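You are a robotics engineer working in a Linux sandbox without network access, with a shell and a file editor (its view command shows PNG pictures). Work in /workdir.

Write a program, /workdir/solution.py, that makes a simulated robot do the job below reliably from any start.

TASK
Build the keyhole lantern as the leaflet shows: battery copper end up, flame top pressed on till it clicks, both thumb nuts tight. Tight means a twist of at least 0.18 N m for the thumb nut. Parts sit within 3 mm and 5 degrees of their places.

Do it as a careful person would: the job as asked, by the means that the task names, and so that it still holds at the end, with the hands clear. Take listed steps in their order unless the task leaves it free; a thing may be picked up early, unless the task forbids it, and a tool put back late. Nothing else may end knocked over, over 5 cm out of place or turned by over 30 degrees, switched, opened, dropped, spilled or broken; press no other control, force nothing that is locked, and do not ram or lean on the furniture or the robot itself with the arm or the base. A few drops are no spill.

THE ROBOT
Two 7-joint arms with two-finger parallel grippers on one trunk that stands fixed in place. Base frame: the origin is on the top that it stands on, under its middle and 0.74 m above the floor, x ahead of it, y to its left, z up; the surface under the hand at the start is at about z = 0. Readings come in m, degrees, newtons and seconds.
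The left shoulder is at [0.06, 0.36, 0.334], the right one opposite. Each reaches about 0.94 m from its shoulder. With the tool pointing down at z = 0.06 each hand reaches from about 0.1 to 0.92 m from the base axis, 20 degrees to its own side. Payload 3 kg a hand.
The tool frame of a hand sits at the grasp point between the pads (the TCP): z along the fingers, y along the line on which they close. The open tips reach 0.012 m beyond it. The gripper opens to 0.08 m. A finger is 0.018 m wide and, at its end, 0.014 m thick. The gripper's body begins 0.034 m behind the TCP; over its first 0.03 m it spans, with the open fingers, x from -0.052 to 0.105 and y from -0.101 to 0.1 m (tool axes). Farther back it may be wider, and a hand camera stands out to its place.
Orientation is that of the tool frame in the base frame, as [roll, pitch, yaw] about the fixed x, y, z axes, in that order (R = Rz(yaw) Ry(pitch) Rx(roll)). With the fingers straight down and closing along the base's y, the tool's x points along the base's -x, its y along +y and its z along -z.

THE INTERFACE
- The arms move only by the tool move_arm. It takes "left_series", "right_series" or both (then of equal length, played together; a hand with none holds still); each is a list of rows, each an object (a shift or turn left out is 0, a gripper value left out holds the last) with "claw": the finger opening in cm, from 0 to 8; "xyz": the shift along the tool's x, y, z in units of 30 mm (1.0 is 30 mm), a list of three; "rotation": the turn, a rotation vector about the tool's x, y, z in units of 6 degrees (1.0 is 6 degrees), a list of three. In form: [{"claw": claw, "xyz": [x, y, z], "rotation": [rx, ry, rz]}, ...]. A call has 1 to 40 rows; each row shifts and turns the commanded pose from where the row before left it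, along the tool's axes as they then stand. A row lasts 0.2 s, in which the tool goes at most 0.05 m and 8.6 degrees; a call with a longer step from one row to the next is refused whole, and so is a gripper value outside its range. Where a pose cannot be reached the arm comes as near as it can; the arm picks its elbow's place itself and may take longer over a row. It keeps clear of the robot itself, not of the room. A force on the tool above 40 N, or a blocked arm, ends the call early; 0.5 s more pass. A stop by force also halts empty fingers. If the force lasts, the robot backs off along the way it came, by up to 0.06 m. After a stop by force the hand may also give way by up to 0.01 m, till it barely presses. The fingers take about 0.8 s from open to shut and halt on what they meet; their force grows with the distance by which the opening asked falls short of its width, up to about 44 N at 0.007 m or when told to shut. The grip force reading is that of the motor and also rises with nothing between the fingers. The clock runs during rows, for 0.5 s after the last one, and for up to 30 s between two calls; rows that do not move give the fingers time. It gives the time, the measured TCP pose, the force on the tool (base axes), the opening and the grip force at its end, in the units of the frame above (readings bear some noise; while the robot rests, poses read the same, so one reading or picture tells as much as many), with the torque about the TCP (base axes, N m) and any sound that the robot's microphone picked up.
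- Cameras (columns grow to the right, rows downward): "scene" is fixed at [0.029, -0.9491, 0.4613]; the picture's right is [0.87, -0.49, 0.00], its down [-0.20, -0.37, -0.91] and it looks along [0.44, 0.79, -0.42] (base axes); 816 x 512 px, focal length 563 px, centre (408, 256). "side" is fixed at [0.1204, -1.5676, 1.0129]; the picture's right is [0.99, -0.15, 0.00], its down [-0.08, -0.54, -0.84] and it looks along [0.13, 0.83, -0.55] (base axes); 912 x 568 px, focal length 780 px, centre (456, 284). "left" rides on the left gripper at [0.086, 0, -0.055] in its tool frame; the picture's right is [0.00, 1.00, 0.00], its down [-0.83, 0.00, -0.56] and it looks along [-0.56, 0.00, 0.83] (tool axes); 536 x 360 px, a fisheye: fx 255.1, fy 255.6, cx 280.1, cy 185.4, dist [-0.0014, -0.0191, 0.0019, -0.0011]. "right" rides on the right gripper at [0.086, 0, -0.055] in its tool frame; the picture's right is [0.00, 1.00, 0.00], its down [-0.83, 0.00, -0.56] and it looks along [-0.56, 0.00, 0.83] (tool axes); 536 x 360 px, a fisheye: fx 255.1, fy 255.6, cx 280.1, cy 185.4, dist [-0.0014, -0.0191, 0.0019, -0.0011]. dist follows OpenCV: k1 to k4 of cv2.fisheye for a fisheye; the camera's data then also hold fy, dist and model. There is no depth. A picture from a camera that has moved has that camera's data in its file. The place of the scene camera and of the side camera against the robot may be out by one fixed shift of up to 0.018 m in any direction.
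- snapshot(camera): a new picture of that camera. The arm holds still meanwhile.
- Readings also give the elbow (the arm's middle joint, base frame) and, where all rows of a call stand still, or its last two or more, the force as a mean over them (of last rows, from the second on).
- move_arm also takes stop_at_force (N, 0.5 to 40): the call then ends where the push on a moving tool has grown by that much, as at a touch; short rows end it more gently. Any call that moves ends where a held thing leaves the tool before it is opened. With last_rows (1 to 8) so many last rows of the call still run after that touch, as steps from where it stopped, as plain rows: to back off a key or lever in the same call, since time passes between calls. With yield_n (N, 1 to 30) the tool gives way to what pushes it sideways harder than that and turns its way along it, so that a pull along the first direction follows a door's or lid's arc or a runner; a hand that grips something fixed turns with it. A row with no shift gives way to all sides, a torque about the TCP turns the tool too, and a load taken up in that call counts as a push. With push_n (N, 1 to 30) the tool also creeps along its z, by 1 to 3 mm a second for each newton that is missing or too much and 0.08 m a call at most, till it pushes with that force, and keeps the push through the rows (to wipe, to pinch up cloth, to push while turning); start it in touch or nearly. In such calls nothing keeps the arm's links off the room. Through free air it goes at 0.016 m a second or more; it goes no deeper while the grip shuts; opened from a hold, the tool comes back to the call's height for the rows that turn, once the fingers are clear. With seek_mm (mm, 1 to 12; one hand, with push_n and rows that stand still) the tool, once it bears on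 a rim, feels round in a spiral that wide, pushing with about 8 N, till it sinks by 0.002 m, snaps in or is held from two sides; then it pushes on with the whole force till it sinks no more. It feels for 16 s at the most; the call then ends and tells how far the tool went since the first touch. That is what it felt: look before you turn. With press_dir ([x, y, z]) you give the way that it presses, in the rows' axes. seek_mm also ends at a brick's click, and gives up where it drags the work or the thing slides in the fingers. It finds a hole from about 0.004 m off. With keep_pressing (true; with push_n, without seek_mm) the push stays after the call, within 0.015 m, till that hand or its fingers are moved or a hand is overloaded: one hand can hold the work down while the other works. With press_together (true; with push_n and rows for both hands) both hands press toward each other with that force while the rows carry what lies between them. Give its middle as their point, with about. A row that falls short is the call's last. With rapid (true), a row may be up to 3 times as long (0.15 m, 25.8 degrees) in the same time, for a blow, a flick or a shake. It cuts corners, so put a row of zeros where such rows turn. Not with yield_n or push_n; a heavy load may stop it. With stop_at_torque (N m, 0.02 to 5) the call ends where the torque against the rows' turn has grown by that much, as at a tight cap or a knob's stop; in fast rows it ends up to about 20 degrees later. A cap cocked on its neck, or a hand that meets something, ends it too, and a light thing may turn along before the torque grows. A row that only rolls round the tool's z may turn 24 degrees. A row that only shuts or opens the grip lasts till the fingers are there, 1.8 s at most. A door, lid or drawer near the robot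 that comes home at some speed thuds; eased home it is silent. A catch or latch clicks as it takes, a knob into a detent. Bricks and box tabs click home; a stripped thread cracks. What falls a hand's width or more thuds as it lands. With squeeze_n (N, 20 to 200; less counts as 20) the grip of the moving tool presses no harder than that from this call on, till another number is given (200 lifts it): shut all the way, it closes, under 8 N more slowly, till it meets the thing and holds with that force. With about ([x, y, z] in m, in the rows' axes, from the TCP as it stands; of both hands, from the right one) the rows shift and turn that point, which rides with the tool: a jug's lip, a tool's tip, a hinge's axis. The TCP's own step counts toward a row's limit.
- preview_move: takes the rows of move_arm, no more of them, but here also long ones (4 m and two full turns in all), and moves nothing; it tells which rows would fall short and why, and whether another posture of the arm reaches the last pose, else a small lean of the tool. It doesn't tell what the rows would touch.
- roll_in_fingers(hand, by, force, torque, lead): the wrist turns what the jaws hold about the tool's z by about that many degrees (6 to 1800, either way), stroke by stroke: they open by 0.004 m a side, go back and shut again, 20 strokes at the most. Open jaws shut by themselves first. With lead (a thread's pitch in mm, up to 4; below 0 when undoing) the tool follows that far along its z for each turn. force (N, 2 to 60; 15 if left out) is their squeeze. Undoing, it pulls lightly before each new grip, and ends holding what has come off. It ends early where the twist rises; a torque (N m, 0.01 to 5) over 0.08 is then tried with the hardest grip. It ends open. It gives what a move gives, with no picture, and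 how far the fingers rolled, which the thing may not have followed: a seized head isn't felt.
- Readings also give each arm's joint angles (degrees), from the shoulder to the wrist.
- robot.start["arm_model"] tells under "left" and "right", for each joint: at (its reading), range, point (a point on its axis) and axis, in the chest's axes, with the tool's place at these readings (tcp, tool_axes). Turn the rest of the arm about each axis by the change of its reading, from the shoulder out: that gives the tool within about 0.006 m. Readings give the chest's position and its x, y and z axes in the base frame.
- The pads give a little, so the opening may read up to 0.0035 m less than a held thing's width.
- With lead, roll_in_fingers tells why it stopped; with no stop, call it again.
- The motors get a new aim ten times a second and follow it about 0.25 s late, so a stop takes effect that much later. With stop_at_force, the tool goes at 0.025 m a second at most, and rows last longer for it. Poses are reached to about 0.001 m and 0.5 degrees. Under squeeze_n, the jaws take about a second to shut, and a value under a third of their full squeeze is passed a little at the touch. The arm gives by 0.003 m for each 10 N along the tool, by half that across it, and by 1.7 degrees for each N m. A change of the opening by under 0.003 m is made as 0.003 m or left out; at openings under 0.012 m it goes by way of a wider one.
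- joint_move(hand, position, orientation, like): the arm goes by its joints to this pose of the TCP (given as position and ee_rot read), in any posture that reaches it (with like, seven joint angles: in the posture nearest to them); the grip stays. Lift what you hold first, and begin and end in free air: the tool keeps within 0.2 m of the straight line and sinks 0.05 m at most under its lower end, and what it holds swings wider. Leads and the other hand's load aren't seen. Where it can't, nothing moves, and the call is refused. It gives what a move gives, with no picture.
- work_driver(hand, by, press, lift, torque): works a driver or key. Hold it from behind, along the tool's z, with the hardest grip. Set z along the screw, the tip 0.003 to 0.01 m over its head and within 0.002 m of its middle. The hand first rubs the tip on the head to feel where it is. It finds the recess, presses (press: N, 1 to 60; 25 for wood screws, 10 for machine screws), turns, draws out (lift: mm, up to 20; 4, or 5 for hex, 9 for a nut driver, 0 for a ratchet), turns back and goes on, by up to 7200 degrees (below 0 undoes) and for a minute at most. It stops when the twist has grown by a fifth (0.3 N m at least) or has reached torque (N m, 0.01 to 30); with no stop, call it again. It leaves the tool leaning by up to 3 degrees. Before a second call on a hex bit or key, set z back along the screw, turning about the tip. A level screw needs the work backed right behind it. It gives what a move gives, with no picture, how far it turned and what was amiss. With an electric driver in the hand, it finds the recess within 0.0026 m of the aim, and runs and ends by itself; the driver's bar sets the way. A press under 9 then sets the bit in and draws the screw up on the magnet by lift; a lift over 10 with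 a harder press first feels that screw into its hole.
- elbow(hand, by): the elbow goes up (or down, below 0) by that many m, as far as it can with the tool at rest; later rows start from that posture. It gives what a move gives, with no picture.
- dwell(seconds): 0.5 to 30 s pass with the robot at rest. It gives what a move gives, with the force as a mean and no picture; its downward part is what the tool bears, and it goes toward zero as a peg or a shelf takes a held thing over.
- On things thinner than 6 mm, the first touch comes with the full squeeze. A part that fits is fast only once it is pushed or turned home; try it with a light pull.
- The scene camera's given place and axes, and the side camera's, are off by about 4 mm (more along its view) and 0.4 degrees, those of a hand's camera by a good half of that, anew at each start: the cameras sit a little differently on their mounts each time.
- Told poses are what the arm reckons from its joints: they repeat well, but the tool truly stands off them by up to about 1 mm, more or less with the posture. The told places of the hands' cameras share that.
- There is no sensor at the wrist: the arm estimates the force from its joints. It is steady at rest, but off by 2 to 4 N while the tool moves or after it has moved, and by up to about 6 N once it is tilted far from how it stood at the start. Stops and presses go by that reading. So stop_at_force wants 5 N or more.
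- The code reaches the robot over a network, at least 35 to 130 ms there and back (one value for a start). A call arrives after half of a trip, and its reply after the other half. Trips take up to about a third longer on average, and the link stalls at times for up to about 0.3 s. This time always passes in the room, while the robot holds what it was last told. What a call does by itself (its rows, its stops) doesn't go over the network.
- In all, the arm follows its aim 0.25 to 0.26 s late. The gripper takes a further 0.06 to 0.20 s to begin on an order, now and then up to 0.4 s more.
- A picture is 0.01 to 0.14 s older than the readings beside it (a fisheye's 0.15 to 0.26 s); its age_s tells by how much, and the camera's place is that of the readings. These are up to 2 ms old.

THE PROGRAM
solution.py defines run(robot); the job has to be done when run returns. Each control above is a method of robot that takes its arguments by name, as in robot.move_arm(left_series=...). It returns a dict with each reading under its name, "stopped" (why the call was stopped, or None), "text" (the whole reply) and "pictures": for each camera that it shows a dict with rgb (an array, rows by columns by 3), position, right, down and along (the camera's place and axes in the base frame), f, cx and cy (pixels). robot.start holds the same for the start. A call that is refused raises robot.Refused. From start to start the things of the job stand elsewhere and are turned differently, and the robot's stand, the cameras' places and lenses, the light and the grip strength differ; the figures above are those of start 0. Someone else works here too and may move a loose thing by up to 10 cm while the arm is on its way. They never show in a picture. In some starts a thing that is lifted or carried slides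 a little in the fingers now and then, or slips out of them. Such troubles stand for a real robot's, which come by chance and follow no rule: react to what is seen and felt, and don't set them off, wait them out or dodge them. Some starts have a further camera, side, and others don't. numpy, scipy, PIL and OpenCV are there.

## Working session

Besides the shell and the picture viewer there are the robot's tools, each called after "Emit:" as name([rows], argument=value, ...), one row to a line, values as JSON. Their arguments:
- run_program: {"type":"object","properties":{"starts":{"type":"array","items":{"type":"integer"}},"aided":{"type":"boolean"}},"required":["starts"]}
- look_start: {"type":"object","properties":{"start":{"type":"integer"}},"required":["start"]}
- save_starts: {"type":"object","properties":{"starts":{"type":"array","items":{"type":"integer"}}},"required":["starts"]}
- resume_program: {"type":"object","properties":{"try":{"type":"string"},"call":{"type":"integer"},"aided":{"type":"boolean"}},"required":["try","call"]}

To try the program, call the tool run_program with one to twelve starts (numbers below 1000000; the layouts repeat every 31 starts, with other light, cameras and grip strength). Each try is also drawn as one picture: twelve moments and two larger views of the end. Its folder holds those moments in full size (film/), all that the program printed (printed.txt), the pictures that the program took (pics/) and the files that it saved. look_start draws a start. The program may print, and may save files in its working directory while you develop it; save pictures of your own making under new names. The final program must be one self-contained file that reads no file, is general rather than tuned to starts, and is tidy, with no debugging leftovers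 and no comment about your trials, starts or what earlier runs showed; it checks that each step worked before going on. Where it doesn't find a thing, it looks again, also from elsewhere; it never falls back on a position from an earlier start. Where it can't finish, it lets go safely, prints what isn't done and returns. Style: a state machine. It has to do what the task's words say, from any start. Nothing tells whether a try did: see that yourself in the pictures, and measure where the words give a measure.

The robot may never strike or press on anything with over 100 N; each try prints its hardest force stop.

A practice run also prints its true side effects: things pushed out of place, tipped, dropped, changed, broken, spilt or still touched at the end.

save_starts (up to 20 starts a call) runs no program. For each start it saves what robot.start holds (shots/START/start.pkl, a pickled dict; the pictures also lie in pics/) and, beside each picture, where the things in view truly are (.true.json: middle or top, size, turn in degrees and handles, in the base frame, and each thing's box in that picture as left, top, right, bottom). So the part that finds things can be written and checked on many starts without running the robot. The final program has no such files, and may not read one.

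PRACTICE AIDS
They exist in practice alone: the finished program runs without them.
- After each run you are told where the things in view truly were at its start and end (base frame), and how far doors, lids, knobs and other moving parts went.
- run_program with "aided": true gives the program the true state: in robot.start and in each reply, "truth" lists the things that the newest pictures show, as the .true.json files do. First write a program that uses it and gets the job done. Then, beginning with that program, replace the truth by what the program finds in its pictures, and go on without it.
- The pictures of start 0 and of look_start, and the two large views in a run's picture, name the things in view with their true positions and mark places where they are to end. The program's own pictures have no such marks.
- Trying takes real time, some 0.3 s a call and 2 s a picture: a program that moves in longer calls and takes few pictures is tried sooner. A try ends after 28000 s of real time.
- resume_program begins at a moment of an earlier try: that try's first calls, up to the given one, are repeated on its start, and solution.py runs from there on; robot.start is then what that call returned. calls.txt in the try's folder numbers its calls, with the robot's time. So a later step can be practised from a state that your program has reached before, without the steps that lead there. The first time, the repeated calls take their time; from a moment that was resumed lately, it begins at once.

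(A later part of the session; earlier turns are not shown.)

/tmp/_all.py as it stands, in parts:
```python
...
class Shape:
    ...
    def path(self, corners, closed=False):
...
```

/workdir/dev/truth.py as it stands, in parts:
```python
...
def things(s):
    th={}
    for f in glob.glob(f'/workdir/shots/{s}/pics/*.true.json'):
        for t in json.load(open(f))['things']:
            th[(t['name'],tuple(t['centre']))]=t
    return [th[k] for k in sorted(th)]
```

```bash
cd /workdir && cat src/10_geometry.py src/20_shapes.py
```

```text
"""Builds the keyhole lantern with two arms, guided by the hand cameras and by touch.

Lengths are in metres, angles in degrees, and poses are 4 x 4 matrices in the base frame.
"""
import itertools
from dataclasses import dataclass, field, replace
from enum import Enum, auto

import cv2
import numpy as np
from scipy import ndimage
from scipy.spatial.transform import Rotation

MM = 0.001
UP = np.array([0.0, 0.0, 1.0])


# ---------------------------------------------------------------- poses

def pose(position=(0, 0, 0), rotation=None):
    matrix = np.eye(4)
    matrix[:3, 3] = position
    if rotation is not None:
        matrix[:3, :3] = rotation
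    return matrix


def shift(x=0.0, y=0.0, z=0.0):
    return pose((x, y, z))


def turn(axis, degrees):
    return pose(rotation=Rotation.from_euler(axis, degrees, degrees=True).as_matrix())


def inverse(matrix):
    return pose(-matrix[:3, :3].T @ matrix[:3, 3], matrix[:3, :3].T)


def transform(matrix, points):
    return np.asarray(points) @ matrix[:3, :3].T + matrix[:3, 3]


def rotation_vector(rotation):
    return Rotation.from_matrix(rotation[:3, :3]).as_rotvec()


def nudged(matrix, twist):
    """The pose shifted by twist[:3] and turned by twist[3:] (radians), both in its own axes."""
    return matrix @ pose(twist[:3], Rotation.from_rotvec(twist[3:]).as_matrix())


def twist_between(first, second):
    step = inverse(first) @ second
    return np.concatenate([step[:3, 3], rotation_vector(step)])


def distance(first, second):
    return float(np.linalg.norm(first[:3, 3] - second[:3, 3]))


def angle_between(first, second):
    return float(np.degrees(np.linalg.norm(rotation_vector(first[:3, :3].T @ second[:3, :3]))))


def heading(vector):
    return float(np.degrees(np.arctan2(vector[1], vector[0])))


def lean(matrix):
    return float(np.degrees(np.arccos(np.clip(matrix[2, 2], -1, 1))))


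def wrap(degrees):
    return (degrees + 180.0) % 360.0 - 180.0


def unit(vectors):
    return vectors / (np.linalg.norm(vectors, axis=-1, keepdims=True) + 1e-12)


def hand_down(yaw, pitch=0.0):
    """Fingers down, camera facing the heading yaw; pitch swings the fingers that way."""
    return turn('z', yaw) @ turn('y', 180.0 - pitch)


# ---------------------------------------------------------------- solids

@dataclass
class Solid:
    """A box, or a cylinder about z, set square in the frame of its shape."""
    centre: np.ndarray
    half: np.ndarray
    round: bool = False

    def gap(self, points):
        """Signed distance of the points from the solid."""
        offset = np.abs(points - self.centre)
        if self.round:
            offset = np.stack([np.hypot(offset[:, 0], offset[:, 1]), offset[:, 2]], axis=1)
        beyond = offset - self.half[-offset.shape[1]:]
        return np.linalg.norm(np.maximum(beyond, 0), axis=1) + np.minimum(beyond.max(axis=1), 0)

    def blocks(self, eye, points, grown):
        """Which of the points the solid hides from the eye."""
        origin, rays, half = eye - self.centre, points - eye, self.half + grown
        rays = np.where(np.abs(rays) < 1e-9, 1e-9, rays)
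        ends = np.stack([(-half - origin) / rays, (half - origin) / rays])
        enter, leave = ends.min(axis=0).max(axis=1), ends.max(axis=0).min(axis=1)
        if self.round:
            square = (rays[:, :2] ** 2).sum(axis=1)
            middle = -(rays[:, :2] @ origin[:2]) / square
            chord = middle ** 2 - (origin[:2] @ origin[:2] - half[0] ** 2) / square
            reach = np.sqrt(np.maximum(chord, 0))
            enter, leave = np.maximum(enter, middle - reach), np.minimum(leave, middle + reach)
        return (enter < leave) & (enter < 1) & (leave > 0)

    def grid(self, spacing, inset=0.0):
        """Points that fill the solid, out to its faces less the inset."""
        half = np.maximum(self.half - inset, 0)
        axes = [np.linspace(-h, h, int(np.ceil(2 * h / spacing)) + 1) for h in half]
        points = np.stack(np.meshgrid(*axes, indexing='ij'), axis=-1).reshape(-1, 3)
        if self.round:
            radius = np.hypot(points[:, 0], points[:, 1]) + 1e-12
            points[:, :2] *= np.minimum(1, half[0] / radius)[:, None]
        return points + self.centre

    def skin(self, spacing):
        points = self.grid(spacing)
        return points[self.gap(points) > -0.5 * spacing]


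def box(x, y, z):
    """A box from three extents in millimetres: a pair of limits, or a width about zero."""
    limits = np.array([v if np.ndim(v) else (-v / 2, v / 2) for v in (x, y, z)], float) * MM
    return Solid(limits.mean(axis=1), np.abs(limits[:, 1] - limits[:, 0]) / 2)


def drum(diameter, z, x=0.0, y=0.0):
    """An upright cylinder, in millimetres."""
    return Solid(np.array([x, y, sum(z) / 2]) * MM,
                 np.array([diameter, diameter, abs(z[1] - z[0])]) * MM / 2, round=True)


class Shape:
    """A rigid thing: solids that take up room, and edges that show in a picture (millimetres)."""

    def __init__(self, *solids):
        self.solids = list(solids)
        self.edges = np.zeros((0, 6))
        self.barrels = []
        self.paint = {}
        self._skin = None

    def path(self, corners, closed=False):
        corners = np.array(corners, float) * MM
        ends = np.roll(corners, -1, axis=0) if closed else corners[1:]
        for start, end in zip(corners, ends):
            length = np.linalg.norm(end - start)
            count = int(np.ceil(length / (2.5 * MM + length / 60)))
            points = start + np.outer((np.arange(count) + 1) / (count + 1), end - start)
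            self.edges = np.vstack([self.edges, np.hstack([points, np.tile(unit(end - start), (count, 1))])])
        return self

    def rectangle(self, width, depth, z, x=0.0, y=0.0):
        return self.path([(x + i * width / 2, y + j * depth / 2, z)
                          for i, j in ((1, 1), (-1, 1), (-1, -1), (1, -1))], closed=True)

    def circle(self, diameter, z, x=0.0, y=0.0):
        angles = np.linspace(0, 2 * np.pi, 12 + int(diameter * 0.77), endpoint=False)
        radial = np.stack([np.cos(angles), np.sin(angles), 0 * angles], axis=1)
        points = (np.array([x, y, z]) + radial * diameter / 2) * MM
        self.edges = np.vstack([self.edges, np.hstack([points, np.cross(UP, radial)])])
        return self

    def barrel(self, diameter, z, x=0.0, y=0.0):
        """A round wall, whose outline depends on where it is seen from."""
        self.barrels.append(drum(diameter, z, x, y))
        return self

    def painted(self, colour, solid, spacing=6 * MM):
        points = solid.grid(spacing, inset=2 * MM)
        self.paint[colour] = np.vstack([self.paint.get(colour, np.zeros((0, 3))), points])
        return self

    def outline(self, eye):
        """Edge points with their tangents, as seen from the eye."""
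        parts = [self.edges]
        for barrel in self.barrels:
            towards, radius = eye[:2] - barrel.centre[:2], barrel.half[0]
            spread = np.arccos(min(radius / np.linalg.norm(towards), 1.0))
            count = 2 + int(barrel.half[2] / (1.9 * MM))
            heights = (2 * (np.arange(count) + 1) / (count + 1) - 1) * barrel.half[2]
            for angle in np.arctan2(towards[1], towards[0]) + np.array([-spread, spread]):
                side = barrel.centre + radius * np.array([np.cos(angle), np.sin(angle), 0])
                parts.append(np.hstack([side + np.outer(heights, UP), np.tile(UP, (count, 1))]))
        return np.vstack(parts)

    def gap(self, points):
        return np.min([solid.gap(points) for solid in self.solids], axis=0)

    @property
    def skin(self):
        if self._skin is None:
            self._skin = np.vstack([solid.skin(max(4 * MM, solid.half.max() / 16)) for solid in self.solids])
        return self._skin


@dataclass(eq=False)
class Thing:
    name: str
    shape: Shape
    pose: np.ndarray

    def hides(self, eye, points, grown):
        local = inverse(self.pose)
        eye, points = transform(local, eye), transform(local, points)
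        return np.any([solid.blocks(eye, points, grown) for solid in self.shape.solids], axis=0)

    def points(self):
        return transform(self.pose, self.shape.skin)


# ---------------------------------------------------------------- the hand and the kit

OPEN = 0.08
LENS_CIRCLE = 1.04


def jaws_shape(opening):
    """The fingers and the palm, which are all that a hand's camera sees of its own hand."""
    inner = opening / MM / 2
    sections = ((18, 0, 14.5, (-7, 12)), (20, 5, 21, (-16, -7)), (21, 8, 26.5, (-34, -16)))
    fingers = [box(width, (side * (inner + near), side * (inner + far)), z)
               for side in (-1, 1) for width, near, far, z in sections]
    return Shape(*fingers, box(48, 204, (-62, -34)))


def hand_shape(opening):
    camera = [box((28, 78), 14, (-102, -66)), box((74, 113), 32, (-86, -57)), box((86, 105), 32, (-57, -49))]
    return Shape(*jaws_shape(opening).solids, *camera, box(62, 204, (-122, -62)), box((-53, -28), 32, (-84, -46)),
                 drum(92, (-290, -105)), box(56, 184, (-158, -112)))


def base_shape(w=190, d=140, h=18, so=47.5, sw=19, ro=78.5, rd=5.5, top=177, td=6):
    shape = Shape(box(w, d, (0, h)), *(drum(rd, (h, top), x=side * ro) for side in (-1, 1)))
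    shape.rectangle(w, d, h)
    for side in (-1, 1):
        shape.path([(-55, side * d / 2, 0), (55, side * d / 2, 0)])
        shape.path([(side * w / 2, -30, 0), (side * w / 2, 30, 0)])
        shape.barrel(rd, (h, 150), x=side * ro).barrel(td, (162, top), x=side * ro).circle(td, top, x=side * ro)
        for end in (-1, 1):
            shape.rectangle(sw, sw, h, side * so, end * so)
    return shape


def post_shape(w=24, gw=9, gd=5, top=144, sh=14):
    h, g, f = w / 2, gw / 2, w / 2 - gd
    section = [(-h, -h), (h, -h), (h, -g), (f, -g), (f, g), (h, g), (h, h), (g, h), (g, f), (-g, f), (-g, h), (-h, h)]
    z = (sh, top)
    shape = Shape(box((-h, f), (-h, f), z), box((0, h), (-h, -g), z), box((-h, -g), (0, h), z), box((g, h), (g, h), z))
    shape.path([(x, y, top) for x, y in section], closed=True)
    for x, y in section:
        if max(abs(x), abs(y)) == h:
            shape.path([(x, y, sh), (x, y, top)])
    return shape


def panel_shape(w=79, t=8, top=128, notch=117, e=32, n=22):
    h = w / 2
    profile = [(-h, 0), (-h, top), (-e, top), (-n, notch), (n, notch), (e, top), (h, top), (h, 0)]
    shape = Shape(box(w, t, (0, notch)), box((e, h), t, (0, top)), box((-e, -h), t, (0, top)))
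    for side in (-t / 2, t / 2):
        shape.path([(x, side, z) for x, z in profile], closed=True)
    for x in (-h, h):
        shape.path([(x, -t / 2, top), (x, t / 2, top)])
    return shape


def roof_shape(w=190, d=140, h=12, ro=78.5, hd=8, kw=44, kt=26, top=29):
    shape = Shape(box(w, d, (0, h)), box(kw, kw, (h, kt)))
    shape.rectangle(w, d, 0).rectangle(w, d, h).rectangle(kw, kw, h).rectangle(kw, kw, kt)
    return shape.circle(hd, h, x=-ro).circle(hd, h, x=ro)


def handle_shape(w=182, d=22, h=6, ro=78.5, hd=8, bw=86, top=54, bt=12, leg=10):
    b = bw / 2
    shape = Shape(box(bw, d, (top - bt, top)))
    shape.rectangle(bw, d, top)
    for s in (-1, 1):
        shape.solids += [box((s * (b - leg), s * w / 2), d, (0, h)), box((s * (b - leg), s * b), d, (0, top))]
        shape.circle(hd, h, x=s * ro)
        for z in (0, h):
            shape.path([(s * b, -d / 2, z), (s * w / 2, -d / 2, z), (s * w / 2, d / 2, z), (s * b, d / 2, z)])
        for y in (-d / 2, d / 2):
            shape.path([(s * b, y, h), (s * b, y, top)]).path([(s * (b - leg), y, 0), (s * (b - leg), y, top - bt)])
        shape.path([(-(b - leg), s * d / 2, top - bt), (b - leg, s * d / 2, top - bt)])
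    return shape


def can_shape(d=36, h=42, bore=16):
    shape = Shape(drum(d, (0, h))).circle(d, 0).circle(d, h).barrel(d, (0, h))
    return shape.circle(bore, h) if bore else shape
```

```bash
cd /workdir && cat src/30_vision.py src/40_arms.py
```

```text
# ---------------------------------------------------------------- pictures

class Camera:
    """A camera's correction: where it truly sits against the place that the robot tells."""

    def __init__(self):
        self.mount = np.eye(4)


class View:
    """One picture, with what is needed to find edges and colours in it."""

    def __init__(self, picture, camera, tool=None, opening=OPEN):
        axes = np.array([picture['right'], picture['down'], picture['along']], float).T
        self.told = pose(picture['position'], Rotation.from_matrix(axes).as_matrix())
        self.camera = camera
        self.tool = tool
        self.hand = None if tool is None else Thing('hand', jaws_shape(opening), tool)
        self.drift = np.eye(4)
        self.focal = np.array([picture['f'], picture.get('fy', picture['f'])])
        self.centre = np.array([picture['cx'], picture['cy']])
        self.lens = np.array(picture['dist']) if picture.get('model') == 'fisheye' else None
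        self.rgb = np.asarray(picture['rgb'], np.float32)
        mixing = np.array([[0.35, 0.45, 0.2], [0.8, -0.8, 0.0], [0.25, 0.25, -0.5]], np.float32)
        smooth = cv2.GaussianBlur(self.rgb @ mixing.T, (0, 0), 0.7)
        self.slopes = [cv2.Scharr(smooth, -1, dx, 1 - dx, scale=1 / 32) for dx in (1, 0)]
        self.light = cv2.GaussianBlur(smooth[..., 0], (0, 0), 2.0)
        self.grain = float(np.median(np.linalg.norm(self.slopes[0], axis=2)[self.light > 15]))

    @property
    def pose(self):
        return self.told @ self.camera.mount @ self.drift

    def project(self, points):
        local = transform(inverse(self.pose), points)
        if self.lens is None:
            return local[..., :2] / np.maximum(local[..., 2:], 1e-6) * self.focal + self.centre
        radius = np.hypot(local[..., 0], local[..., 1]) + 1e-12
        angle = np.arctan2(radius, local[..., 2])
        bent = angle * np.polyval([*self.lens[::-1], 1.0], np.minimum(angle, 1.5) ** 2)
        return local[..., :2] * (bent / radius)[..., None] * self.focal + self.centre

    def inside(self, pixels, border=4):
        height, width = self.light.shape
        within = np.all((pixels > border) & (pixels < [width - border, height - border]), axis=-1)
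        if self.lens is not None:
            within &= np.linalg.norm((pixels - self.centre) / self.focal, axis=-1) < LENS_CIRCLE
        return within

    def sees(self, points, things, own=None):
        """Which of the points lie in the picture and are hidden neither by the things nor by the hand."""
        eye = self.pose[:3, 3]
        seen = self.inside(self.project(points))
        for thing in [*things, self.hand]:
            if thing is not None and seen.any():
                grown = -0.25 * MM if thing is own else 1.0 * MM if thing is self.hand else 0.0
                seen[seen] = ~thing.hides(eye, points[seen], grown)
        return seen

    @staticmethod
    def sample(image, pixels, how=cv2.INTER_LINEAR):
        flat = pixels.reshape(-1, 2).astype(np.float32)
        padded = np.pad(flat, ((0, -len(flat) % 512), (0, 0))).reshape(-1, 512, 2)
        values = cv2.remap(image, padded, None, how, borderMode=cv2.BORDER_REPLICATE)
        return values.reshape(-1, *image.shape[2:])[:len(flat)].reshape(*pixels.shape[:-1], *image.shape[2:])

    def contrast(self, pixels, normals):
        """How plainly an edge runs through the pixels, square to the normals; 1 is just plain."""
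        across, down = (self.sample(slope, pixels, cv2.INTER_CUBIC) for slope in self.slopes)
        step = np.linalg.norm(across * normals[..., :1] + down * normals[..., 1:], axis=-1)
        slant = np.linalg.norm(down * normals[..., :1] - across * normals[..., 1:], axis=-1)
        return np.sqrt(np.maximum(step ** 2 - slant ** 2, 0))

    def plain(self, pixels):
        return 1.5 * self.grain + 0.015 * self.sample(self.light, pixels)


# ---------------------------------------------------------------- fitting shapes to edges

class Trace:
    """The edges of one thing in one view, each with the picture's edges that lie near it."""

    def __init__(self, thing, view, scene, reach):
        self.thing, self.view = thing, view
        eye = view.pose[:3, 3]
        outline = thing.shape.outline(transform(inverse(thing.pose), eye))
        points = transform(thing.pose, outline[:, :3])
        tangents = outline[:, 3:] @ thing.pose[:3, :3].T
        others = [other for other in scene if other is not thing]
        self.shown = view.sees(points, [thing, *others], own=thing)
        self.shown &= np.abs((unit(points - eye) * tangents).sum(axis=1)) < 0.975
        self.local = outline[self.shown, :3]
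        if not len(self):
            return
        self.pixels = view.project(points[self.shown])
        along = unit(view.project(points[self.shown] + MM * tangents[self.shown]) - self.pixels)
        self.normals = along[:, ::-1] * [1, -1]
        steps = np.arange(-reach - 1, reach + 1.1, 0.5)
        line = self.pixels[:, None] + steps[None, :, None] * self.normals[:, None]
        profile = np.mean([view.contrast(line + side * along[:, None], self.normals[:, None])
                           for side in (-1, 0, 1)], axis=0) / view.plain(self.pixels)[:, None]
        before, peak, after = profile[:, :-2], profile[:, 1:-1], profile[:, 2:]
        bend = np.minimum(before - 2 * peak + after, -1e-6)
        self.places = steps[1:-1] + np.clip(0.25 * (before - after) / bend, -0.25, 0.25)
        self.strengths = np.where((peak >= before) & (peak > after) & (peak > 0.7), peak, 0)

    def __len__(self):
        return len(self.local)

    def misses(self, width):
        """Each point's distance in pixels from its likeliest edge, and the trust that edge earns."""
        points = transform(self.thing.pose, self.local)
        moved = ((self.view.project(points) - self.pixels) * self.normals).sum(axis=1)
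        apart = self.places - moved[:, None]
        best = np.argmax(self.strengths ** 0.7 * np.exp(-0.5 * (apart / width) ** 2), axis=1)
        rows = np.arange(len(best))
        strength = self.strengths[rows, best] ** 2
        return apart[rows, best], strength / (strength + 2.0)

    def leverage(self, frame):
        """Pixels that each point moves across its edge for a twist of the thing in the given frame."""
        points = transform(self.thing.pose, self.local)
        here = self.view.project(points)
        slope = np.stack([((self.view.project(points + 1e-5 * axis) - here) * self.normals).sum(axis=1) / 1e-5
                          for axis in frame[:3, :3].T], axis=1)
        return np.hstack([slope, np.cross(transform(inverse(frame), points), slope)])


def spread(millimetres, degrees):
    """How far a pose may be off: along and about its three axes."""
    return np.concatenate([np.ones(3) * millimetres * MM, np.radians(np.ones(3) * degrees)])


@dataclass
class Unknown:
    """A pose to be fitted: an attribute of its owner, free by `spread` in the axes of `frame`."""
    owner: object
    attribute: str
    spread: np.ndarray
    frame: np.ndarray = field(default_factory=lambda: np.eye(4))

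    def __post_init__(self):
        self.start = getattr(self.owner, self.attribute).copy()
        self.twist = np.zeros(6)

    def move(self, step):
        self.twist = self.twist + step
        setattr(self.owner, self.attribute, nudged(self.start @ self.frame, self.twist) @ inverse(self.frame))

    def leverage(self, trace):
        if self.owner is trace.thing:
            return trace.leverage(trace.thing.pose @ self.frame)
        if self.owner is trace.view or self.owner is trace.view.camera:
            return -trace.leverage(trace.view.pose)
        return np.zeros((len(trace), 6))


def fit(things, views, scene, unknowns, reaches=(6, 3, 2)):
    """Moves the unknowns till the things' edges lie on the pictures' edges."""
    stiffness = np.concatenate([unknown.spread for unknown in unknowns]) ** -2
    for reach in reaches:
        traces = [trace for thing in things for view in views if len(trace := Trace(thing, view, scene, reach))]
        if not traces:
            return
        levers = np.vstack([np.hstack([unknown.leverage(trace) for unknown in unknowns]) for trace in traces])
        for width in reach * np.array([0.8, 0.6, 0.45, 0.4]):
            misses, trust = np.hstack([trace.misses(width) for trace in traces])
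            weights = trust / (1 + (misses / (0.6 * width)) ** 2) ** 2
            twists = np.concatenate([unknown.twist for unknown in unknowns])
            step = np.linalg.solve(levers.T @ (levers * weights[:, None]) + np.diag(stiffness),
                                   levers.T @ (weights * misses) - stiffness * twists)
            for unknown, part in zip(unknowns, step.reshape(-1, 6)):
                unknown.move(part)


def edge_support(thing, views, scene):
    """The share of the thing's edges in view that the pictures bear out."""
    traces = [trace for view in views if len(trace := Trace(thing, view, scene, 2))]
    if sum(map(len, traces)) < 8:
        return 0.0
    misses, trust = np.hstack([trace.misses(1.0) for trace in traces])
    return float(np.mean(trust * np.exp(-0.5 * (misses / 0.8) ** 2)))


# ---------------------------------------------------------------- the arms

class Trouble(Exception):
    """A step did not work out; the message says how."""


class Chain:
    """The kinematics of one arm, for many postures at once (joint angles in degrees)."""

    def __init__(self, model, chest):
        self.rest = np.array(model['at'], float)
        self.limits = np.array(model['range'], float)
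        self.points = transform(chest, model['point'])
        self.axes = unit(np.array(model['axis'], float)) @ chest[:3, :3].T
        self.tool = chest @ pose(model['tcp'], Rotation.from_matrix(np.array(model['tool_axes']).T).as_matrix())
        self.shoulder = self.points[0]
        shoulder, _, upper, elbow, _, wrist, _ = self.points
        fore = self.axes[4] * np.sign(self.axes[4] @ (wrist - elbow))
        side = self.axes[5]
        knuckle = self.tool[:3, 3] - 0.207 * self.tool[:3, 2]
        balls = ([(1, shoulder + s * self.axes[1], 0.06) for s in (-0.065, 0, 0.065)]
                 + [(2, shoulder + s * (upper - shoulder), 0.06) for s in (0.25, 0.5, 0.75, 0.95)]
                 + [(3, elbow + s * self.axes[3], 0.06) for s in (-0.055, 0.055)]
                 + [(5, wrist - back * fore + out * side, radius) for back, out, radius in (
                     (0.36, 0, 0.06), (0.3, 0, 0.06), (0.24, 0.01, 0.06), (0.18, 0.05, 0.05), (0.12, 0.075, 0.042),
                     (0.06, 0.085, 0.042), (0, 0.08, 0.055), (0, 0.04, 0.055))]
                 + [(6, wrist, 0.054), (6, (wrist + knuckle) / 2, 0.052), (6, knuckle, 0.05)])
        self.ball_links, self.ball_centres, self.ball_radii = (np.array(column) for column in zip(*balls))

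    def links(self, joints):
        """How each link has moved from the rest posture; the first is the fixed foot."""
        angles = np.radians(np.atleast_2d(joints) - self.rest)
        moves = [np.tile(np.eye(4), (len(angles), 1, 1))]
        for point, axis, angle in zip(self.points, self.axes, angles.T):
            cross = np.cross(np.eye(3), axis)
            step = moves[0].copy()
            step[:, :3, :3] += np.sin(angle)[:, None, None] * cross + (1 - np.cos(angle))[:, None, None] * cross @ cross
            step[:, :3, 3] = point - step[:, :3, :3] @ point
            moves.append(moves[-1] @ step)
        return np.stack(moves, axis=1)

    def balls(self, joints):
        links = self.links(joints)[:, self.ball_links]
        return np.einsum('nbij,bj->nbi', links[..., :3, :3], self.ball_centres) + links[..., :3, 3]

    def slack(self, joints):
        """Degrees left to the nearest joint limit; the elbow's count threefold, as it works close to its end."""
        room = np.minimum(joints - self.limits[:, 0], self.limits[:, 1] - joints)
        return (room * [1, 1, 1, 3, 1, 1, 1]).min(axis=-1)

    def solve(self, targets, seeds, rounds=30, settle=0.0):
        """Postures near the seeds that reach the targets, and whether each does; settle eases the wrist and elbow."""
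        joints = np.array(np.broadcast_to(seeds, (len(targets), 7)), float)
        low, high = self.limits.T
        for left in reversed(range(rounds)):
            links = self.links(joints)
            tools = links[:, 7] @ self.tool
            miss = np.hstack([(targets[:, :3, 3] - tools[:, :3, 3]) * 4, Rotation.from_matrix(
                targets[:, :3, :3] @ tools[:, :3, :3].transpose(0, 2, 1)).as_rotvec()])
            axes = np.einsum('nkij,kj->nki', links[:, :7, :3, :3], self.axes)
            points = np.einsum('nkij,kj->nki', links[:, :7, :3, :3], self.points) + links[:, :7, :3, 3]
            jacobian = np.concatenate([np.cross(axes, tools[:, None, :3, 3] - points) * 4, axes], axis=2)
            wish = np.radians(np.maximum(low + 12 - joints, 0) - np.maximum(joints - high + 12, 0)) * 0.6
            wish -= settle * np.radians(joints) * [0, 0, 1, 0, 1, 0, 0]
            wish *= left > 2
            rest = miss - np.einsum('nk,nki->ni', wish, jacobian)
            gram = jacobian.transpose(0, 2, 1) @ jacobian + 0.002 * np.eye(6)
            step = wish + (jacobian @ np.linalg.solve(gram, rest[..., None]))[..., 0]
            step /= np.maximum(1, np.abs(step).max(axis=1, keepdims=True) / 0.4)
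            joints = np.clip(joints + np.degrees(step), low, high)
        return joints, np.linalg.norm(miss, axis=1) < 0.006

    def follow(self, poses, joints):
        """The postures along a path of poses, or None where the arm would fall short."""
        postures = []
        for target in poses:
            (joints,), (reached,) = self.solve(target[None], joints, rounds=6)
            if not reached:
                return None
            postures.append(joints)
        return np.array(postures)


def glide(start, end, step=0.03, swing=7.0, whole_turns=0):
    """Poses on the straight way from start to end, turning about the upright by the short way plus whole turns."""
    quaternion = Rotation.from_matrix(end[:3, :3] @ start[:3, :3].T).as_quat()
    spin = wrap(np.degrees(2 * np.arctan2(quaternion[2], quaternion[3]))) + 360 * whole_turns
    tip = rotation_vector(inverse(turn('z', spin) @ start) @ end)
    count = int(np.ceil(max(distance(start, end) / step, (abs(spin) + np.degrees(np.linalg.norm(tip))) / swing, 1)))
    return [pose(start[:3, 3] + share * (end - start)[:3, 3],
                 nudged(turn('z', share * spin) @ start, np.concatenate([np.zeros(3), share * tip]))[:3, :3])
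            for share in np.arange(1, count + 1) / count]


class Link:
    """The line to the robot, and its latest readings."""

    def __init__(self, robot):
        self.robot = robot
        self.readings = robot.start

    def call(self, control, **arguments):
        try:
            reply = getattr(self.robot, control)(**arguments)
        except self.robot.Refused as refusal:
            raise Trouble(f'{control} was refused: {refusal}') from None
        self.readings = {**self.readings, **reply}
        return reply


class Arm:
    """One arm with its hand and camera. Its aim is the pose last commanded, which the rows build on."""

    def __init__(self, link, side):
        self.link, self.side = link, side
        start = link.readings
        chest = pose(start['chest position'], np.array(start['chest axes'], float).T)
        self.chain = Chain(start['arm_model'][side], chest)
        self.camera = Camera()
        self.aim = self.tool

    def reading(self, name):
        return np.array(self.link.readings[f'{self.side}_{name}'], float)

    @property
    def tool(self):
        return pose(self.reading('position'), Rotation.from_euler('xyz', self.reading('ee_rot'), degrees=True).as_matrix())

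    @property
    def joints(self):
        return self.reading('joint angles')

    @property
    def opening(self):
        return float(self.reading('width'))

    def rows(self, poses):
        twists = [twist_between(before, after) for before, after in zip([self.aim, *poses], poses)]
        return [{'xyz': (twist[:3] / 0.03).tolist(), 'rotation': (np.degrees(twist[3:]) / 6).tolist()} for twist in twists]

    def play(self, poses, opening=None, **options):
        """Runs through the poses and returns the last reply; a stop ends the run."""
        for first in range(0, len(poses), 40):
            batch = poses[first:first + 40]
            rows = self.rows(batch)
            if opening is not None:
                rows[0]['claw'] = opening * 100
            reply = self.link.call('move_arm', **{f'{self.side}_series': rows}, **options)
            self.aim = batch[-1]
            if reply['stopped'] or distance(self.aim, self.tool) > 4 * MM or angle_between(self.aim, self.tool) > 2:
                self.aim = self.tool
                break
        return reply

    def can_play(self, poses):
        """Whether the robot says that it can run through the poses."""
        sparse = poses[::-1][::int(np.ceil(len(poses) / 40))][::-1]
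        return 'fall short' not in self.link.call('preview_move', **{f'{self.side}_series': self.rows(sparse)})['text']

    def swing(self, target, like):
        """Goes to the pose by the joints, in the posture nearest to the given one."""
        self.link.call('joint_move', hand=self.side, position=target[:3, 3].tolist(), like=np.asarray(like).tolist(),
                       orientation=Rotation.from_matrix(target[:3, :3]).as_euler('xyz', degrees=True).tolist())
        self.aim = target if distance(target, self.tool) < 4 * MM else self.tool

    def grip(self, opening, **options):
        return self.play([self.aim], opening, **options)

    def look(self):
        self.link.call('dwell', seconds=0.5)
        picture = self.link.call('snapshot', camera=self.side)['pictures'][self.side]
        return View(picture, self.camera, self.tool, self.opening)
```

```bash
cd /workdir && cat dev/lib.py dev/x_inspect.py dev/mont.py dev/truth.py dev/cam0.py; cat runs/006_start27/printed.txt
```

```text
import glob, json, re, sys, os, time
_src=''.join(open(f).read() for f in sorted(glob.glob('/workdir/src/*.py')))
open('/tmp/_all.py','w').write(_src)
exec(compile(_src,'/tmp/_all.py','exec'))
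sys.path.insert(0,'/workdir/dev')
from mont import mont
from truth import things as true_things
_M=pose((0.0856,0,-0.0546),Rotation.from_matrix(np.array([[0,1,0],[-0.8266,0,-0.5628],[-0.5628,0,0.8266]]).T).as_matrix())
def load_pic(path):
    pic=json.load(open(path.replace('.png','.json'))); pic['rgb']=cv2.imread(path)[:,:,::-1].copy(); return pic
def load_view(path,camera,opening=0.08):
    pic=load_pic(path)
    tool=None
    if pic.get('model'):
        axes=np.array([pic['right'],pic['down'],pic['along']]).T
        tool=pose(pic['position'],Rotation.from_matrix(axes).as_matrix())@inverse(_M)
    v=View(pic,camera,tool,opening); v.name=path; return v
def overlay(view,things,scene,zoom=3,crop=None,size=None):
    im=view.rgb[:,:,::-1].astype(np.uint8)
    trs=[t for th in things if len(t:=Trace(th,view,scene,2))]
    x0,y0,x1,y1=0,0,im.shape[1],im.shape[0]
    if crop is not None:
        P=view.project(np.vstack([th.points() for th in things]))
        x0,y0=np.clip(P.min(0)-crop,0,[x1-10,y1-10]).astype(int); x1,y1=np.clip(P.max(0)+crop,[x0+10,y0+10],[x1,y1]).astype(int)
    if size: zoom=size/max(x1-x0,y1-y0)
    im=cv2.resize(im[y0:y1,x0:x1],None,fx=zoom,fy=zoom,interpolation=cv2.INTER_CUBIC)
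    for t in trs:
        m,w=t.misses(1.0)
        for p,mm,ww in zip(t.pixels,m,w):
            q=((p-[x0,y0]+0.5)*zoom-0.5)
            cv2.circle(im,(int(q[0]*16),int(q[1]*16)),16,(255,255,0) if ww>0.3 and abs(mm)<0.8 else (255,0,255),-1,cv2.LINE_AA,4)
    return im
def fit_dims(things,builder,dims,free,views,scene,unknowns,rounds=(4,3,2,2,2),sigma=2.0):
    dims=dict(dims); d0=dict(dims)
    stiff=np.concatenate([u.spread for u in unknowns]+[np.full(len(free),sigma)])**-2.
    for reach in rounds:
        sh=builder(**dims)
        for t in things: t.shape=sh
        trs=[t for th in things for v in views if len(t:=Trace(th,v,scene,reach))]
        alt=[builder(**{**dims,k:dims[k]+1e-4}) for k in free]
        L=[]
        for t in trs:
            eye=transform(inverse(t.thing.pose),t.view.pose[:3,3]); g=t.leverage(t.thing.pose)[:,:3]
            o=sh.outline(eye)
            cols=[(((a.outline(eye)-o)[t.shown,:3]*g).sum(1)/1e-4 if len(a.outline(eye))==len(o) else 0*g[:,0]) for a in alt]
            L.append(np.hstack([u.leverage(t) for u in unknowns]+[np.array(cols).T.reshape(len(t),-1)]))
        L=np.vstack(L); width=reach*0.5
        m,tr=np.hstack([t.misses(width) for t in trs]); step=np.zeros(L.shape[1])
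        tw=np.concatenate([u.twist for u in unknowns]+[[dims[k]-d0[k] for k in free]])
        for _ in range(5):
            w=tr/(1+((m-L@step)/(0.6*width))**2)**2
            H=L.T@(L*w[:,None])+np.diag(stiff); step=np.linalg.solve(H,L.T@(w*m)-stiff*tw)
        for i,u in enumerate(unknowns): u.move(step[6*i:6*i+6])
        for k,s in zip(free,step[6*len(unknowns):]): dims[k]+=s
    sd=np.sqrt(np.diag(np.linalg.inv(H)))[6*len(unknowns):]
    sh=builder(**dims)
    for t in things: t.shape=sh
    print({k:f'{dims[k]:.2f}+-{s:.2f}' for k,s in zip(free,sd)})
    return dims
def show(T): return f"({T[0,3]*1000:.1f},{T[1,3]*1000:.1f},{T[2,3]*1000:.1f}) yaw {heading(T[:3,0]):.2f} lean {lean(T):.2f}"
def tw(T): t=twist_between(np.eye(4),T); return np.round(np.r_[t[:3]*1000,np.degrees(t[3:])],2)
np.set_printoptions(suppress=True,linewidth=200)

def run(robot):
    link = Link(robot)
    L, R = Arm(link, 'left'), Arm(link, 'right')
    truth = robot.start['truth']
    def go(a, T, opening=None, **kw):
        r = a.play(glide(a.aim, T), opening, **kw)
        if r['stopped'] or distance(a.tool, T) > 0.003: print('!!', a.side, r['stopped'], distance(a.tool, T), a.joints)
    def up(a, z=0.36):
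        T = a.aim.copy(); T[2, 3] = z; go(a, T)
    up(L); up(R)
    s27 = abs([t for t in truth if t['name'] == 'amber tube'][0]['centre'][1] - 0.09) < 0.02
    if s27:
        H, V, sg = L, R, 1
        jobs = [('grooved post', 0.153, 0.04, 90), ('lantern panel', 0.122, 0.03, 90), ('candle dish', 0.016, 0.08, None), ('amber tube', 0.095, 0.08, None), ('thumb nut', 0.02, 0.05, None), ('candle body', 0.042, 0.06, 90), ('lantern handle', 0.052, 0.05, 0), ('lantern roof', 0.028, 0.07, 0)]
    else:
        H, V, sg = R, L, -1
        jobs = [('flame top', 0.02, 0.06, None), ('thumb nut', 0.02, 0.05, None), ('candle body', 0.042, 0.06, None)]
    park = shift(0.33, -0.38 * sg, 0.40) @ hand_down(0)
    go(V, park)
    for name, z, op, dy in jobs:
        t = [t for t in truth if t['name'] == name][0]
        yaw = 0 if dy is None else t['yaw'] + (0 if name in ('lantern panel', 'lantern handle', 'lantern roof') else dy)
        if name == 'candle body': yaw = -80 if s27 else 0
        G = shift(t['centre'][0], t['centre'][1], z) @ hand_down(yaw)
        go(H, shift(0, 0, 0.36 - z) @ G, op)
        go(H, shift(0, 0, 0.03) @ G); H.look()
        go(H, G, stop_at_force=15)
        H.grip(0.0)
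        print(name, 'width', H.opening, H.reading('finger_force'), np.round((H.tool - G)[:3, 3] * 1000, 1))
        up(H)
        zs = 0.50
        S = shift(0.30, 0.04 * sg, zs) @ hand_down(-90 * sg)
        if name in ('lantern panel', 'lantern handle'): S = S @ turn('z', -60)
        go(H, S); H.look()
        print('   force', H.reading('ft_force'), H.opening)
        low = {'grooved post': 0.13, 'lantern panel': 0.10, 'amber tube': 0.08, 'lantern handle': 0.05}.get(name, 0.03)
        d = {'lantern roof': 0.22, 'lantern handle': 0.2, 'lantern panel': 0.16}.get(name, 0.14 if low > 0.05 else 0.16)
        Rv = hand_down(90 * sg, 56)
        cam = np.array([0.30, (0.04 - d) * sg, zs - low - 0.02])
        P = pose(cam - transform(Rv, (0.086, 0, -0.055)), Rv[:3, :3])
        go(V, shift(0, -0.06 * sg, 0) @ P); go(V, P); V.look()
        print('   holder', H.tool.round(5).tolist())
        go(V, shift(0, -0.06 * sg, 0) @ P)
        if low < 0.06:
            go(H, shift(0.30, 0.0, zs - 0.02) @ hand_down(-90 * sg, 45)); V.look()
        go(V, park)
        go(H, S)
        go(H, shift(0, 0, 0.36 - z) @ G)
        go(H, shift(0, 0, 0.03) @ G)
        go(H, shift(0, 0, 0.0005) @ G, stop_at_force=8)
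        H.grip(op); up(H)
import cv2, numpy as np, sys
def mont(files, cols, out, scale=1.0, labels=True):
    ims=[]
    for f in files:
        im=cv2.imread(f) if isinstance(f,str) else f
        if im is None: continue
        if scale!=1: im=cv2.resize(im,None,fx=scale,fy=scale,interpolation=cv2.INTER_AREA if scale<1 else cv2.INTER_CUBIC)
        if labels and isinstance(f,str): cv2.putText(im,f[-32:],(3,14),0,0.45,(0,255,255),1)
        ims.append(im)
    h=max(i.shape[0] for i in ims); w=max(i.shape[1] for i in ims)
    rows=(len(ims)+cols-1)//cols
    M=np.zeros((rows*h,cols*w,3),np.uint8)
    for k,i in enumerate(ims):
        M[k//cols*h:k//cols*h+i.shape[0],k%cols*w:k%cols*w+i.shape[1]]=i
    cv2.imwrite(out,M)
if __name__=='__main__':
    mont(sys.argv[4:],int(sys.argv[2]),sys.argv[1],float(sys.argv[3]))
import json,glob
def things(s):
    th={}
    for f in glob.glob(f'/workdir/shots/{s}/pics/*.true.json'):
        for t in json.load(open(f))['things']:
            th[(t['name'],tuple(t['centre']))]=t
    return [th[k] for k in sorted(th)]
import numpy as np, cv2, json, glob
class Cam:
    def __init__(s, path=None, pic=None):
        if path:
            pic=json.load(open(path.replace('.png','.json'))); pic['rgb']=cv2.imread(path)[:,:,::-1].copy()
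        s.pic=pic; s.rgb=pic['rgb']; s.p=np.array(pic['position'],float)
        R=np.array([pic['right'],pic['down'],pic['along']],float).T
        u,_,vt=np.linalg.svd(R); s.R=u@vt
        s.f=np.array([pic['f'],pic.get('fy',pic['f'])]); s.c=np.array([pic['cx'],pic['cy']]); s.k=pic.get('dist') if pic.get('model')=='fisheye' else None
    def project(s,P):
        Q=(np.asarray(P,float)-s.p)@s.R
        if s.k is None: return Q[...,:2]/Q[...,2:]*s.f+s.c
        r=np.hypot(Q[...,0],Q[...,1])+1e-12; t=np.arctan2(r,Q[...,2]); t2=t*t; k=s.k
        return Q[...,:2]*(t*(1+t2*(k[0]+t2*(k[1]+t2*(k[2]+t2*k[3]))))/r)[...,None]*s.f+s.c
    def ray(s,uv):
        m=(np.asarray(uv,float)-s.c)/s.f
        if s.k is None: d=np.concatenate([m,np.ones_like(m[...,:1])],-1)
        else:
            td=np.linalg.norm(m,axis=-1)+1e-12; t=td.copy(); k=s.k
            for _ in range(10):
                t2=t*t; t=td/(1+t2*(k[0]+t2*(k[1]+t2*(k[2]+t2*k[3]))))
            d=np.concatenate([m*(np.sin(t)/td)[...,None],np.cos(t)[...,None]],-1)
        d=d/np.linalg.norm(d,axis=-1,keepdims=True)
        return d@s.R.T
    def at(s,uv,z):
        d=s.ray(uv); return s.p+d*((z-s.p[2])/d[...,2])[...,None]
def plane(c,o,ax,ay,w,h,res,grid=0.01,img=None):
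    xs=np.arange(-w/2,w/2,res); ys=np.arange(h/2,-h/2,-res)
    P=np.array(o)+xs[None,:,None]*np.array(ax)+ys[:,None,None]*np.array(ay)
    uv=c.project(P).astype(np.float32)
    im=cv2.remap((c.rgb if img is None else img)[:,:,::-1].copy(),uv[...,0],uv[...,1],cv2.INTER_CUBIC)
    if grid:
        for g in np.arange(-40,41)*grid:
            x=int(round((g+w/2)/res)); y=int(round((h/2-g)/res))
            for g2 in np.arange(-40,41)*grid:
                y2=int(round((h/2-g2)/res))
                if 0<=x<im.shape[1] and 0<=y2<im.shape[0]: cv2.circle(im,(x,y2),1,(255,255,0) if abs(g*g2)>1e-9 else (0,0,255),-1)
            if abs(round(g/grid))%2==0:
                cv2.putText(im,f'{g*1000:.0f}',(x-8,12),0,0.38,(0,255,255),1); cv2.putText(im,f'{g*1000:.0f}',(0,y+4),0,0.38,(0,255,255),1)
    return im
def tri(obs):
    A=np.zeros((3,3)); b=np.zeros(3)
    for c,uv in obs:
        d=c.ray(uv); M=np.eye(3)-np.outer(d,d); A+=M; b+=M@c.p
    X=np.linalg.solve(A,b)
    return X,[np.round(c.project(X)-uv,1) for c,uv in obs]
grooved post width 0.0238 34.0 [0.  0.3 0.1]
   force [0.1 1.7 0.9] 0.0236
   holder [[-0.00349, 0.99998, -0.00524, 0.2998], [0.99999, 0.0035, 0.00173, 0.0404], [0.00175, -0.00524, -0.99998, 0.5], [0.0, 0.0, 0.0, 1.0]]
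lantern panel width 0.0068 34.3 [0.4 0.2 0.6]
   force [-0.9 -0.3  0.4] 0.0068
   holder [[-0.86603, 0.5, 0.0, 0.3001], [0.5, 0.86603, 0.0, 0.0401], [0.0, 0.0, -1.0, 0.5017], [0.0, 0.0, 0.0, 1.0]]
!! left stopped in row 1 (left hand): the force on the tool changed by as much as was asked; the commanded pose now lies on the row's line, as far along as the tool got 0.017924843095547587 [-71.1 -29.2 138.6 145.   57.   22.4  16.3]
candle dish width 0.0 17.9 [ 0.3 -0.2 17.7]
!! left None 0.0037349698793966196 [  0.  -37.4  48.7 137.3  28.9  72.   32.3]
!! left None 0.00391152144312159 [ 19.5 -32.4  24.4 122.3  13.   87.7 -50.1]
   force [0.  0.  0.6] 0.0
   holder [[-0.00349, 0.99999, -0.00173, 0.3011], [0.99998, 0.00348, -0.00524, 0.0437], [-0.00524, -0.00175, -0.99998, 0.4995], [0.0, 0.0, 0.0, 1.0]]
!! left None 0.004216633728461612 [ 31.8 -42.7  12.4 146.5  52.9  52.3 -71.5]
!! left stopped in row 1 (left hand): the force on the tool changed by as much as was asked; the commanded pose now lies on the row's line, as far along as the tool got 0.019816407343411165 [  6.9 -27.   73.8 169.6  56.9  31.5  26.1]
amber tube width 0.0 1.7 [-1.   0.9 19.7]
   force [ 0.1 -1.3  1.3] 0.0
   holder [[0.00175, 1.0, 1e-05, 0.3005], [0.99998, -0.00175, 0.00524, 0.0397], [0.00524, -0.0, -0.99999, 0.4993], [0.0, 0.0, 0.0, 1.0]]
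!! left stopped in row 1 (left hand): the force on the tool changed by as much as was asked; the commanded pose now lies on the row's line, as far along as the tool got 0.019326924225028665 [  7.1 -26.5  73.2 169.7  56.4  31.   26. ]
!! left stopped in row 1 (left hand): the force on the tool changed by as much as was asked; the commanded pose now lies on the row's line, as far along as the tool got 0.013505924625881785 [-57.7 -39.6 133.8 131.8  58.7  32.6  29.5]
thumb nut width 0.0 17.2 [ 0.4 -0.3 13.6]
   force [-0.2  1.2  0.8] 0.0
   holder [[0.00175, 0.99999, -0.00349, 0.2994], [1.0, -0.00175, -0.00174, 0.0387], [-0.00175, -0.00349, -0.99999, 0.5003], [0.0, 0.0, 0.0, 1.0]]
!! left stopped in row 1 (left hand): the force on the tool changed by as much as was asked; the commanded pose now lies on the row's line, as far along as the tool got 0.008807383266328312 [-61.  -38.3 137.2 131.8  55.8  30.6  31. ]
candle body width 0.035 33.5 [-0.9  0.3  0.6]
   force [-0.8  0.7  0. ] 0.035
!! right None 0.0031208417163471162 [ 70.3 -64.3 -27.8 160.   15.3  37.5 -51.2]
!! right None 0.004234093566897699 [ 78.1 -53.9 -26.7 156.2  18.7  28.5 -50.2]
   holder [[0.0, 0.99999, 0.00349, 0.2993], [1.0, -1e-05, 0.00175, 0.0417], [0.00175, 0.00349, -0.99999, 0.5], [0.0, 0.0, 0.0, 1.0]]
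lantern handle width 0.0214 34.3 [-0.5  0.1  0.8]
   force [-2.   2.3  1.8] 0.0214
   holder [[-0.86515, 0.50151, 0.00088, 0.2985], [0.50151, 0.86515, 0.00151, 0.0408], [-0.0, 0.00175, -1.0, 0.5003], [0.0, 0.0, 0.0, 1.0]]
lantern roof width 0.0 26.0 [-0.7 -0.1  1.3]
   force [-0.5 -0.8 -0.1] 0.0
   holder [[0.00349, 0.99999, 0.00174, 0.2986], [0.99999, -0.00349, -0.00175, 0.0417], [-0.00175, 0.00175, -1.0, 0.5009], [0.0, 0.0, 0.0, 1.0]]
```

```bash
cd /workdir && P=runs/006_start27/pics; python3 dev/mont.py view/a.png 3 1.15 $P/008_left.png $P/016_left.png $P/021_right.png $P/036_left.png $P/044_left.png $P/049_right.png $P/065_left.png $P/096_left.png $P/123_left.png; python3 dev/mont.py view/b.png 3 1.15 $P/151_left.png $P/158_left.png $P/162_right.png $P/167_right.png $P/179_left.png $P/186_left.png $P/190_right.png $P/195_right.png $P/207_left.png; ls runs/006_start16/pics; python3 -c "
import sys; sys.path.insert(0,'dev')
from truth import things
for t in things(27): print(t)"
```

```text
000_left.json
000_left.png
000_right.json
000_right.png
000_scene.json
000_scene.png
000_side.json
000_side.png
008_right.json
008_right.png
016_right.json
016_right.png
021_left.json
021_left.png
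026_left.json
026_left.png
041_right.json
041_right.png
049_right.json
049_right.png
054_left.json
054_left.png
059_left.json
059_left.png
073_right.json
073_right.png
081_right.json
081_right.png
086_left.json
086_left.png
091_left.json
091_left.png
{'name': 'amber tube', 'centre': [0.191, 0.089, 0.049], 'size': [0.051, 0.051, 0.098], 'yaw': 127.0, 'tilt': 0, 'foot_top_z': [0.0, 0.098], 'box': [30, -46, 106, 34]}
{'name': 'battery', 'centre': [0.295, -0.194, 0.025], 'size': [0.014, 0.014, 0.05], 'yaw': -132.0, 'tilt': 0, 'foot_top_z': [0.0, 0.051]}
{'name': 'candle body', 'centre': [0.294, -0.128, 0.021], 'size': [0.036, 0.036, 0.042], 'yaw': 155.0, 'tilt': 0, 'foot_top_z': [0.0, 0.042], 'box': [13, 58, 30, 84]}
{'name': 'candle dish', 'centre': [0.289, 0.006, 0.008], 'size': [0.059, 0.059, 0.015], 'yaw': -1.0, 'tilt': 0, 'foot_top_z': [0.0, 0.015], 'box': [31, 28, 67, 76]}
{'name': 'flame top', 'centre': [0.101, -0.031, 0.02], 'size': [0.036, 0.036, 0.04], 'yaw': 87.0, 'tilt': 0, 'foot_top_z': [0.0, 0.04]}
{'name': 'grooved post', 'centre': [0.475, 0.428, 0.084], 'size': [0.024, 0.024, 0.144], 'yaw': -105.0, 'tilt': 0, 'foot_top_z': [0.012, 0.156], 'box': [229, 109, 261, 168]}
{'name': 'grooved post', 'centre': [0.49, 0.486, 0.084], 'size': [0.024, 0.024, 0.144], 'yaw': -105.0, 'tilt': 0, 'foot_top_z': [0.012, 0.156], 'box': [280, 118, 307, 180]}
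{'name': 'grooved post', 'centre': [0.552, 0.408, 0.084], 'size': [0.024, 0.024, 0.144], 'yaw': -105.0, 'tilt': 0, 'foot_top_z': [0.012, 0.156], 'box': [220, 161, 248, 220]}
{'name': 'grooved post', 'centre': [0.568, 0.466, 0.084], 'size': [0.024, 0.024, 0.144], 'yaw': -105.0, 'tilt': 0, 'foot_top_z': [0.012, 0.156], 'box': [264, 161, 287, 228]}
{'name': 'lantern handle', 'centre': [0.495, 0.11, 0.027], 'size': [0.182, 0.022, 0.054], 'yaw': -106.0, 'tilt': 0, 'foot_top_z': [0.0, 0.054], 'box': [64, 112, 139, 158]}
{'name': 'lantern panel', 'centre': [0.433, 0.358, 0.072], 'size': [0.079, 0.008, 0.128], 'yaw': -105.0, 'tilt': 0, 'foot_top_z': [0.008, 0.136], 'box': [148, 83, 231, 130]}
{'name': 'lantern panel', 'centre': [0.473, 0.347, 0.072], 'size': [0.079, 0.008, 0.128], 'yaw': -105.0, 'tilt': 0, 'foot_top_z': [0.008, 0.136], 'box': [148, 113, 226, 160]}
{'name': 'lantern panel', 'centre': [0.514, 0.336, 0.072], 'size': [0.079, 0.008, 0.128], 'yaw': -105.0, 'tilt': 0, 'foot_top_z': [0.008, 0.136], 'box': [149, 144, 221, 185]}
{'name': 'lantern panel', 'centre': [0.555, 0.326, 0.072], 'size': [0.079, 0.008, 0.128], 'yaw': -105.0, 'tilt': 0, 'foot_top_z': [0.008, 0.136], 'box': [151, 164, 219, 210]}
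{'name': 'lantern roof', 'centre': [0.412, -0.114, 0.015], 'size': [0.19, 0.14, 0.029], 'yaw': -99.0, 'tilt': 0, 'foot_top_z': [0.0, 0.029], 'box': [1, 58, 75, 155]}
{'name': 'thumb nut', 'centre': [0.232, -0.103, 0.009], 'size': [0.026, 0.026, 0.017], 'yaw': -70.0, 'tilt': 0, 'foot_top_z': [0.0, 0.017]}
```

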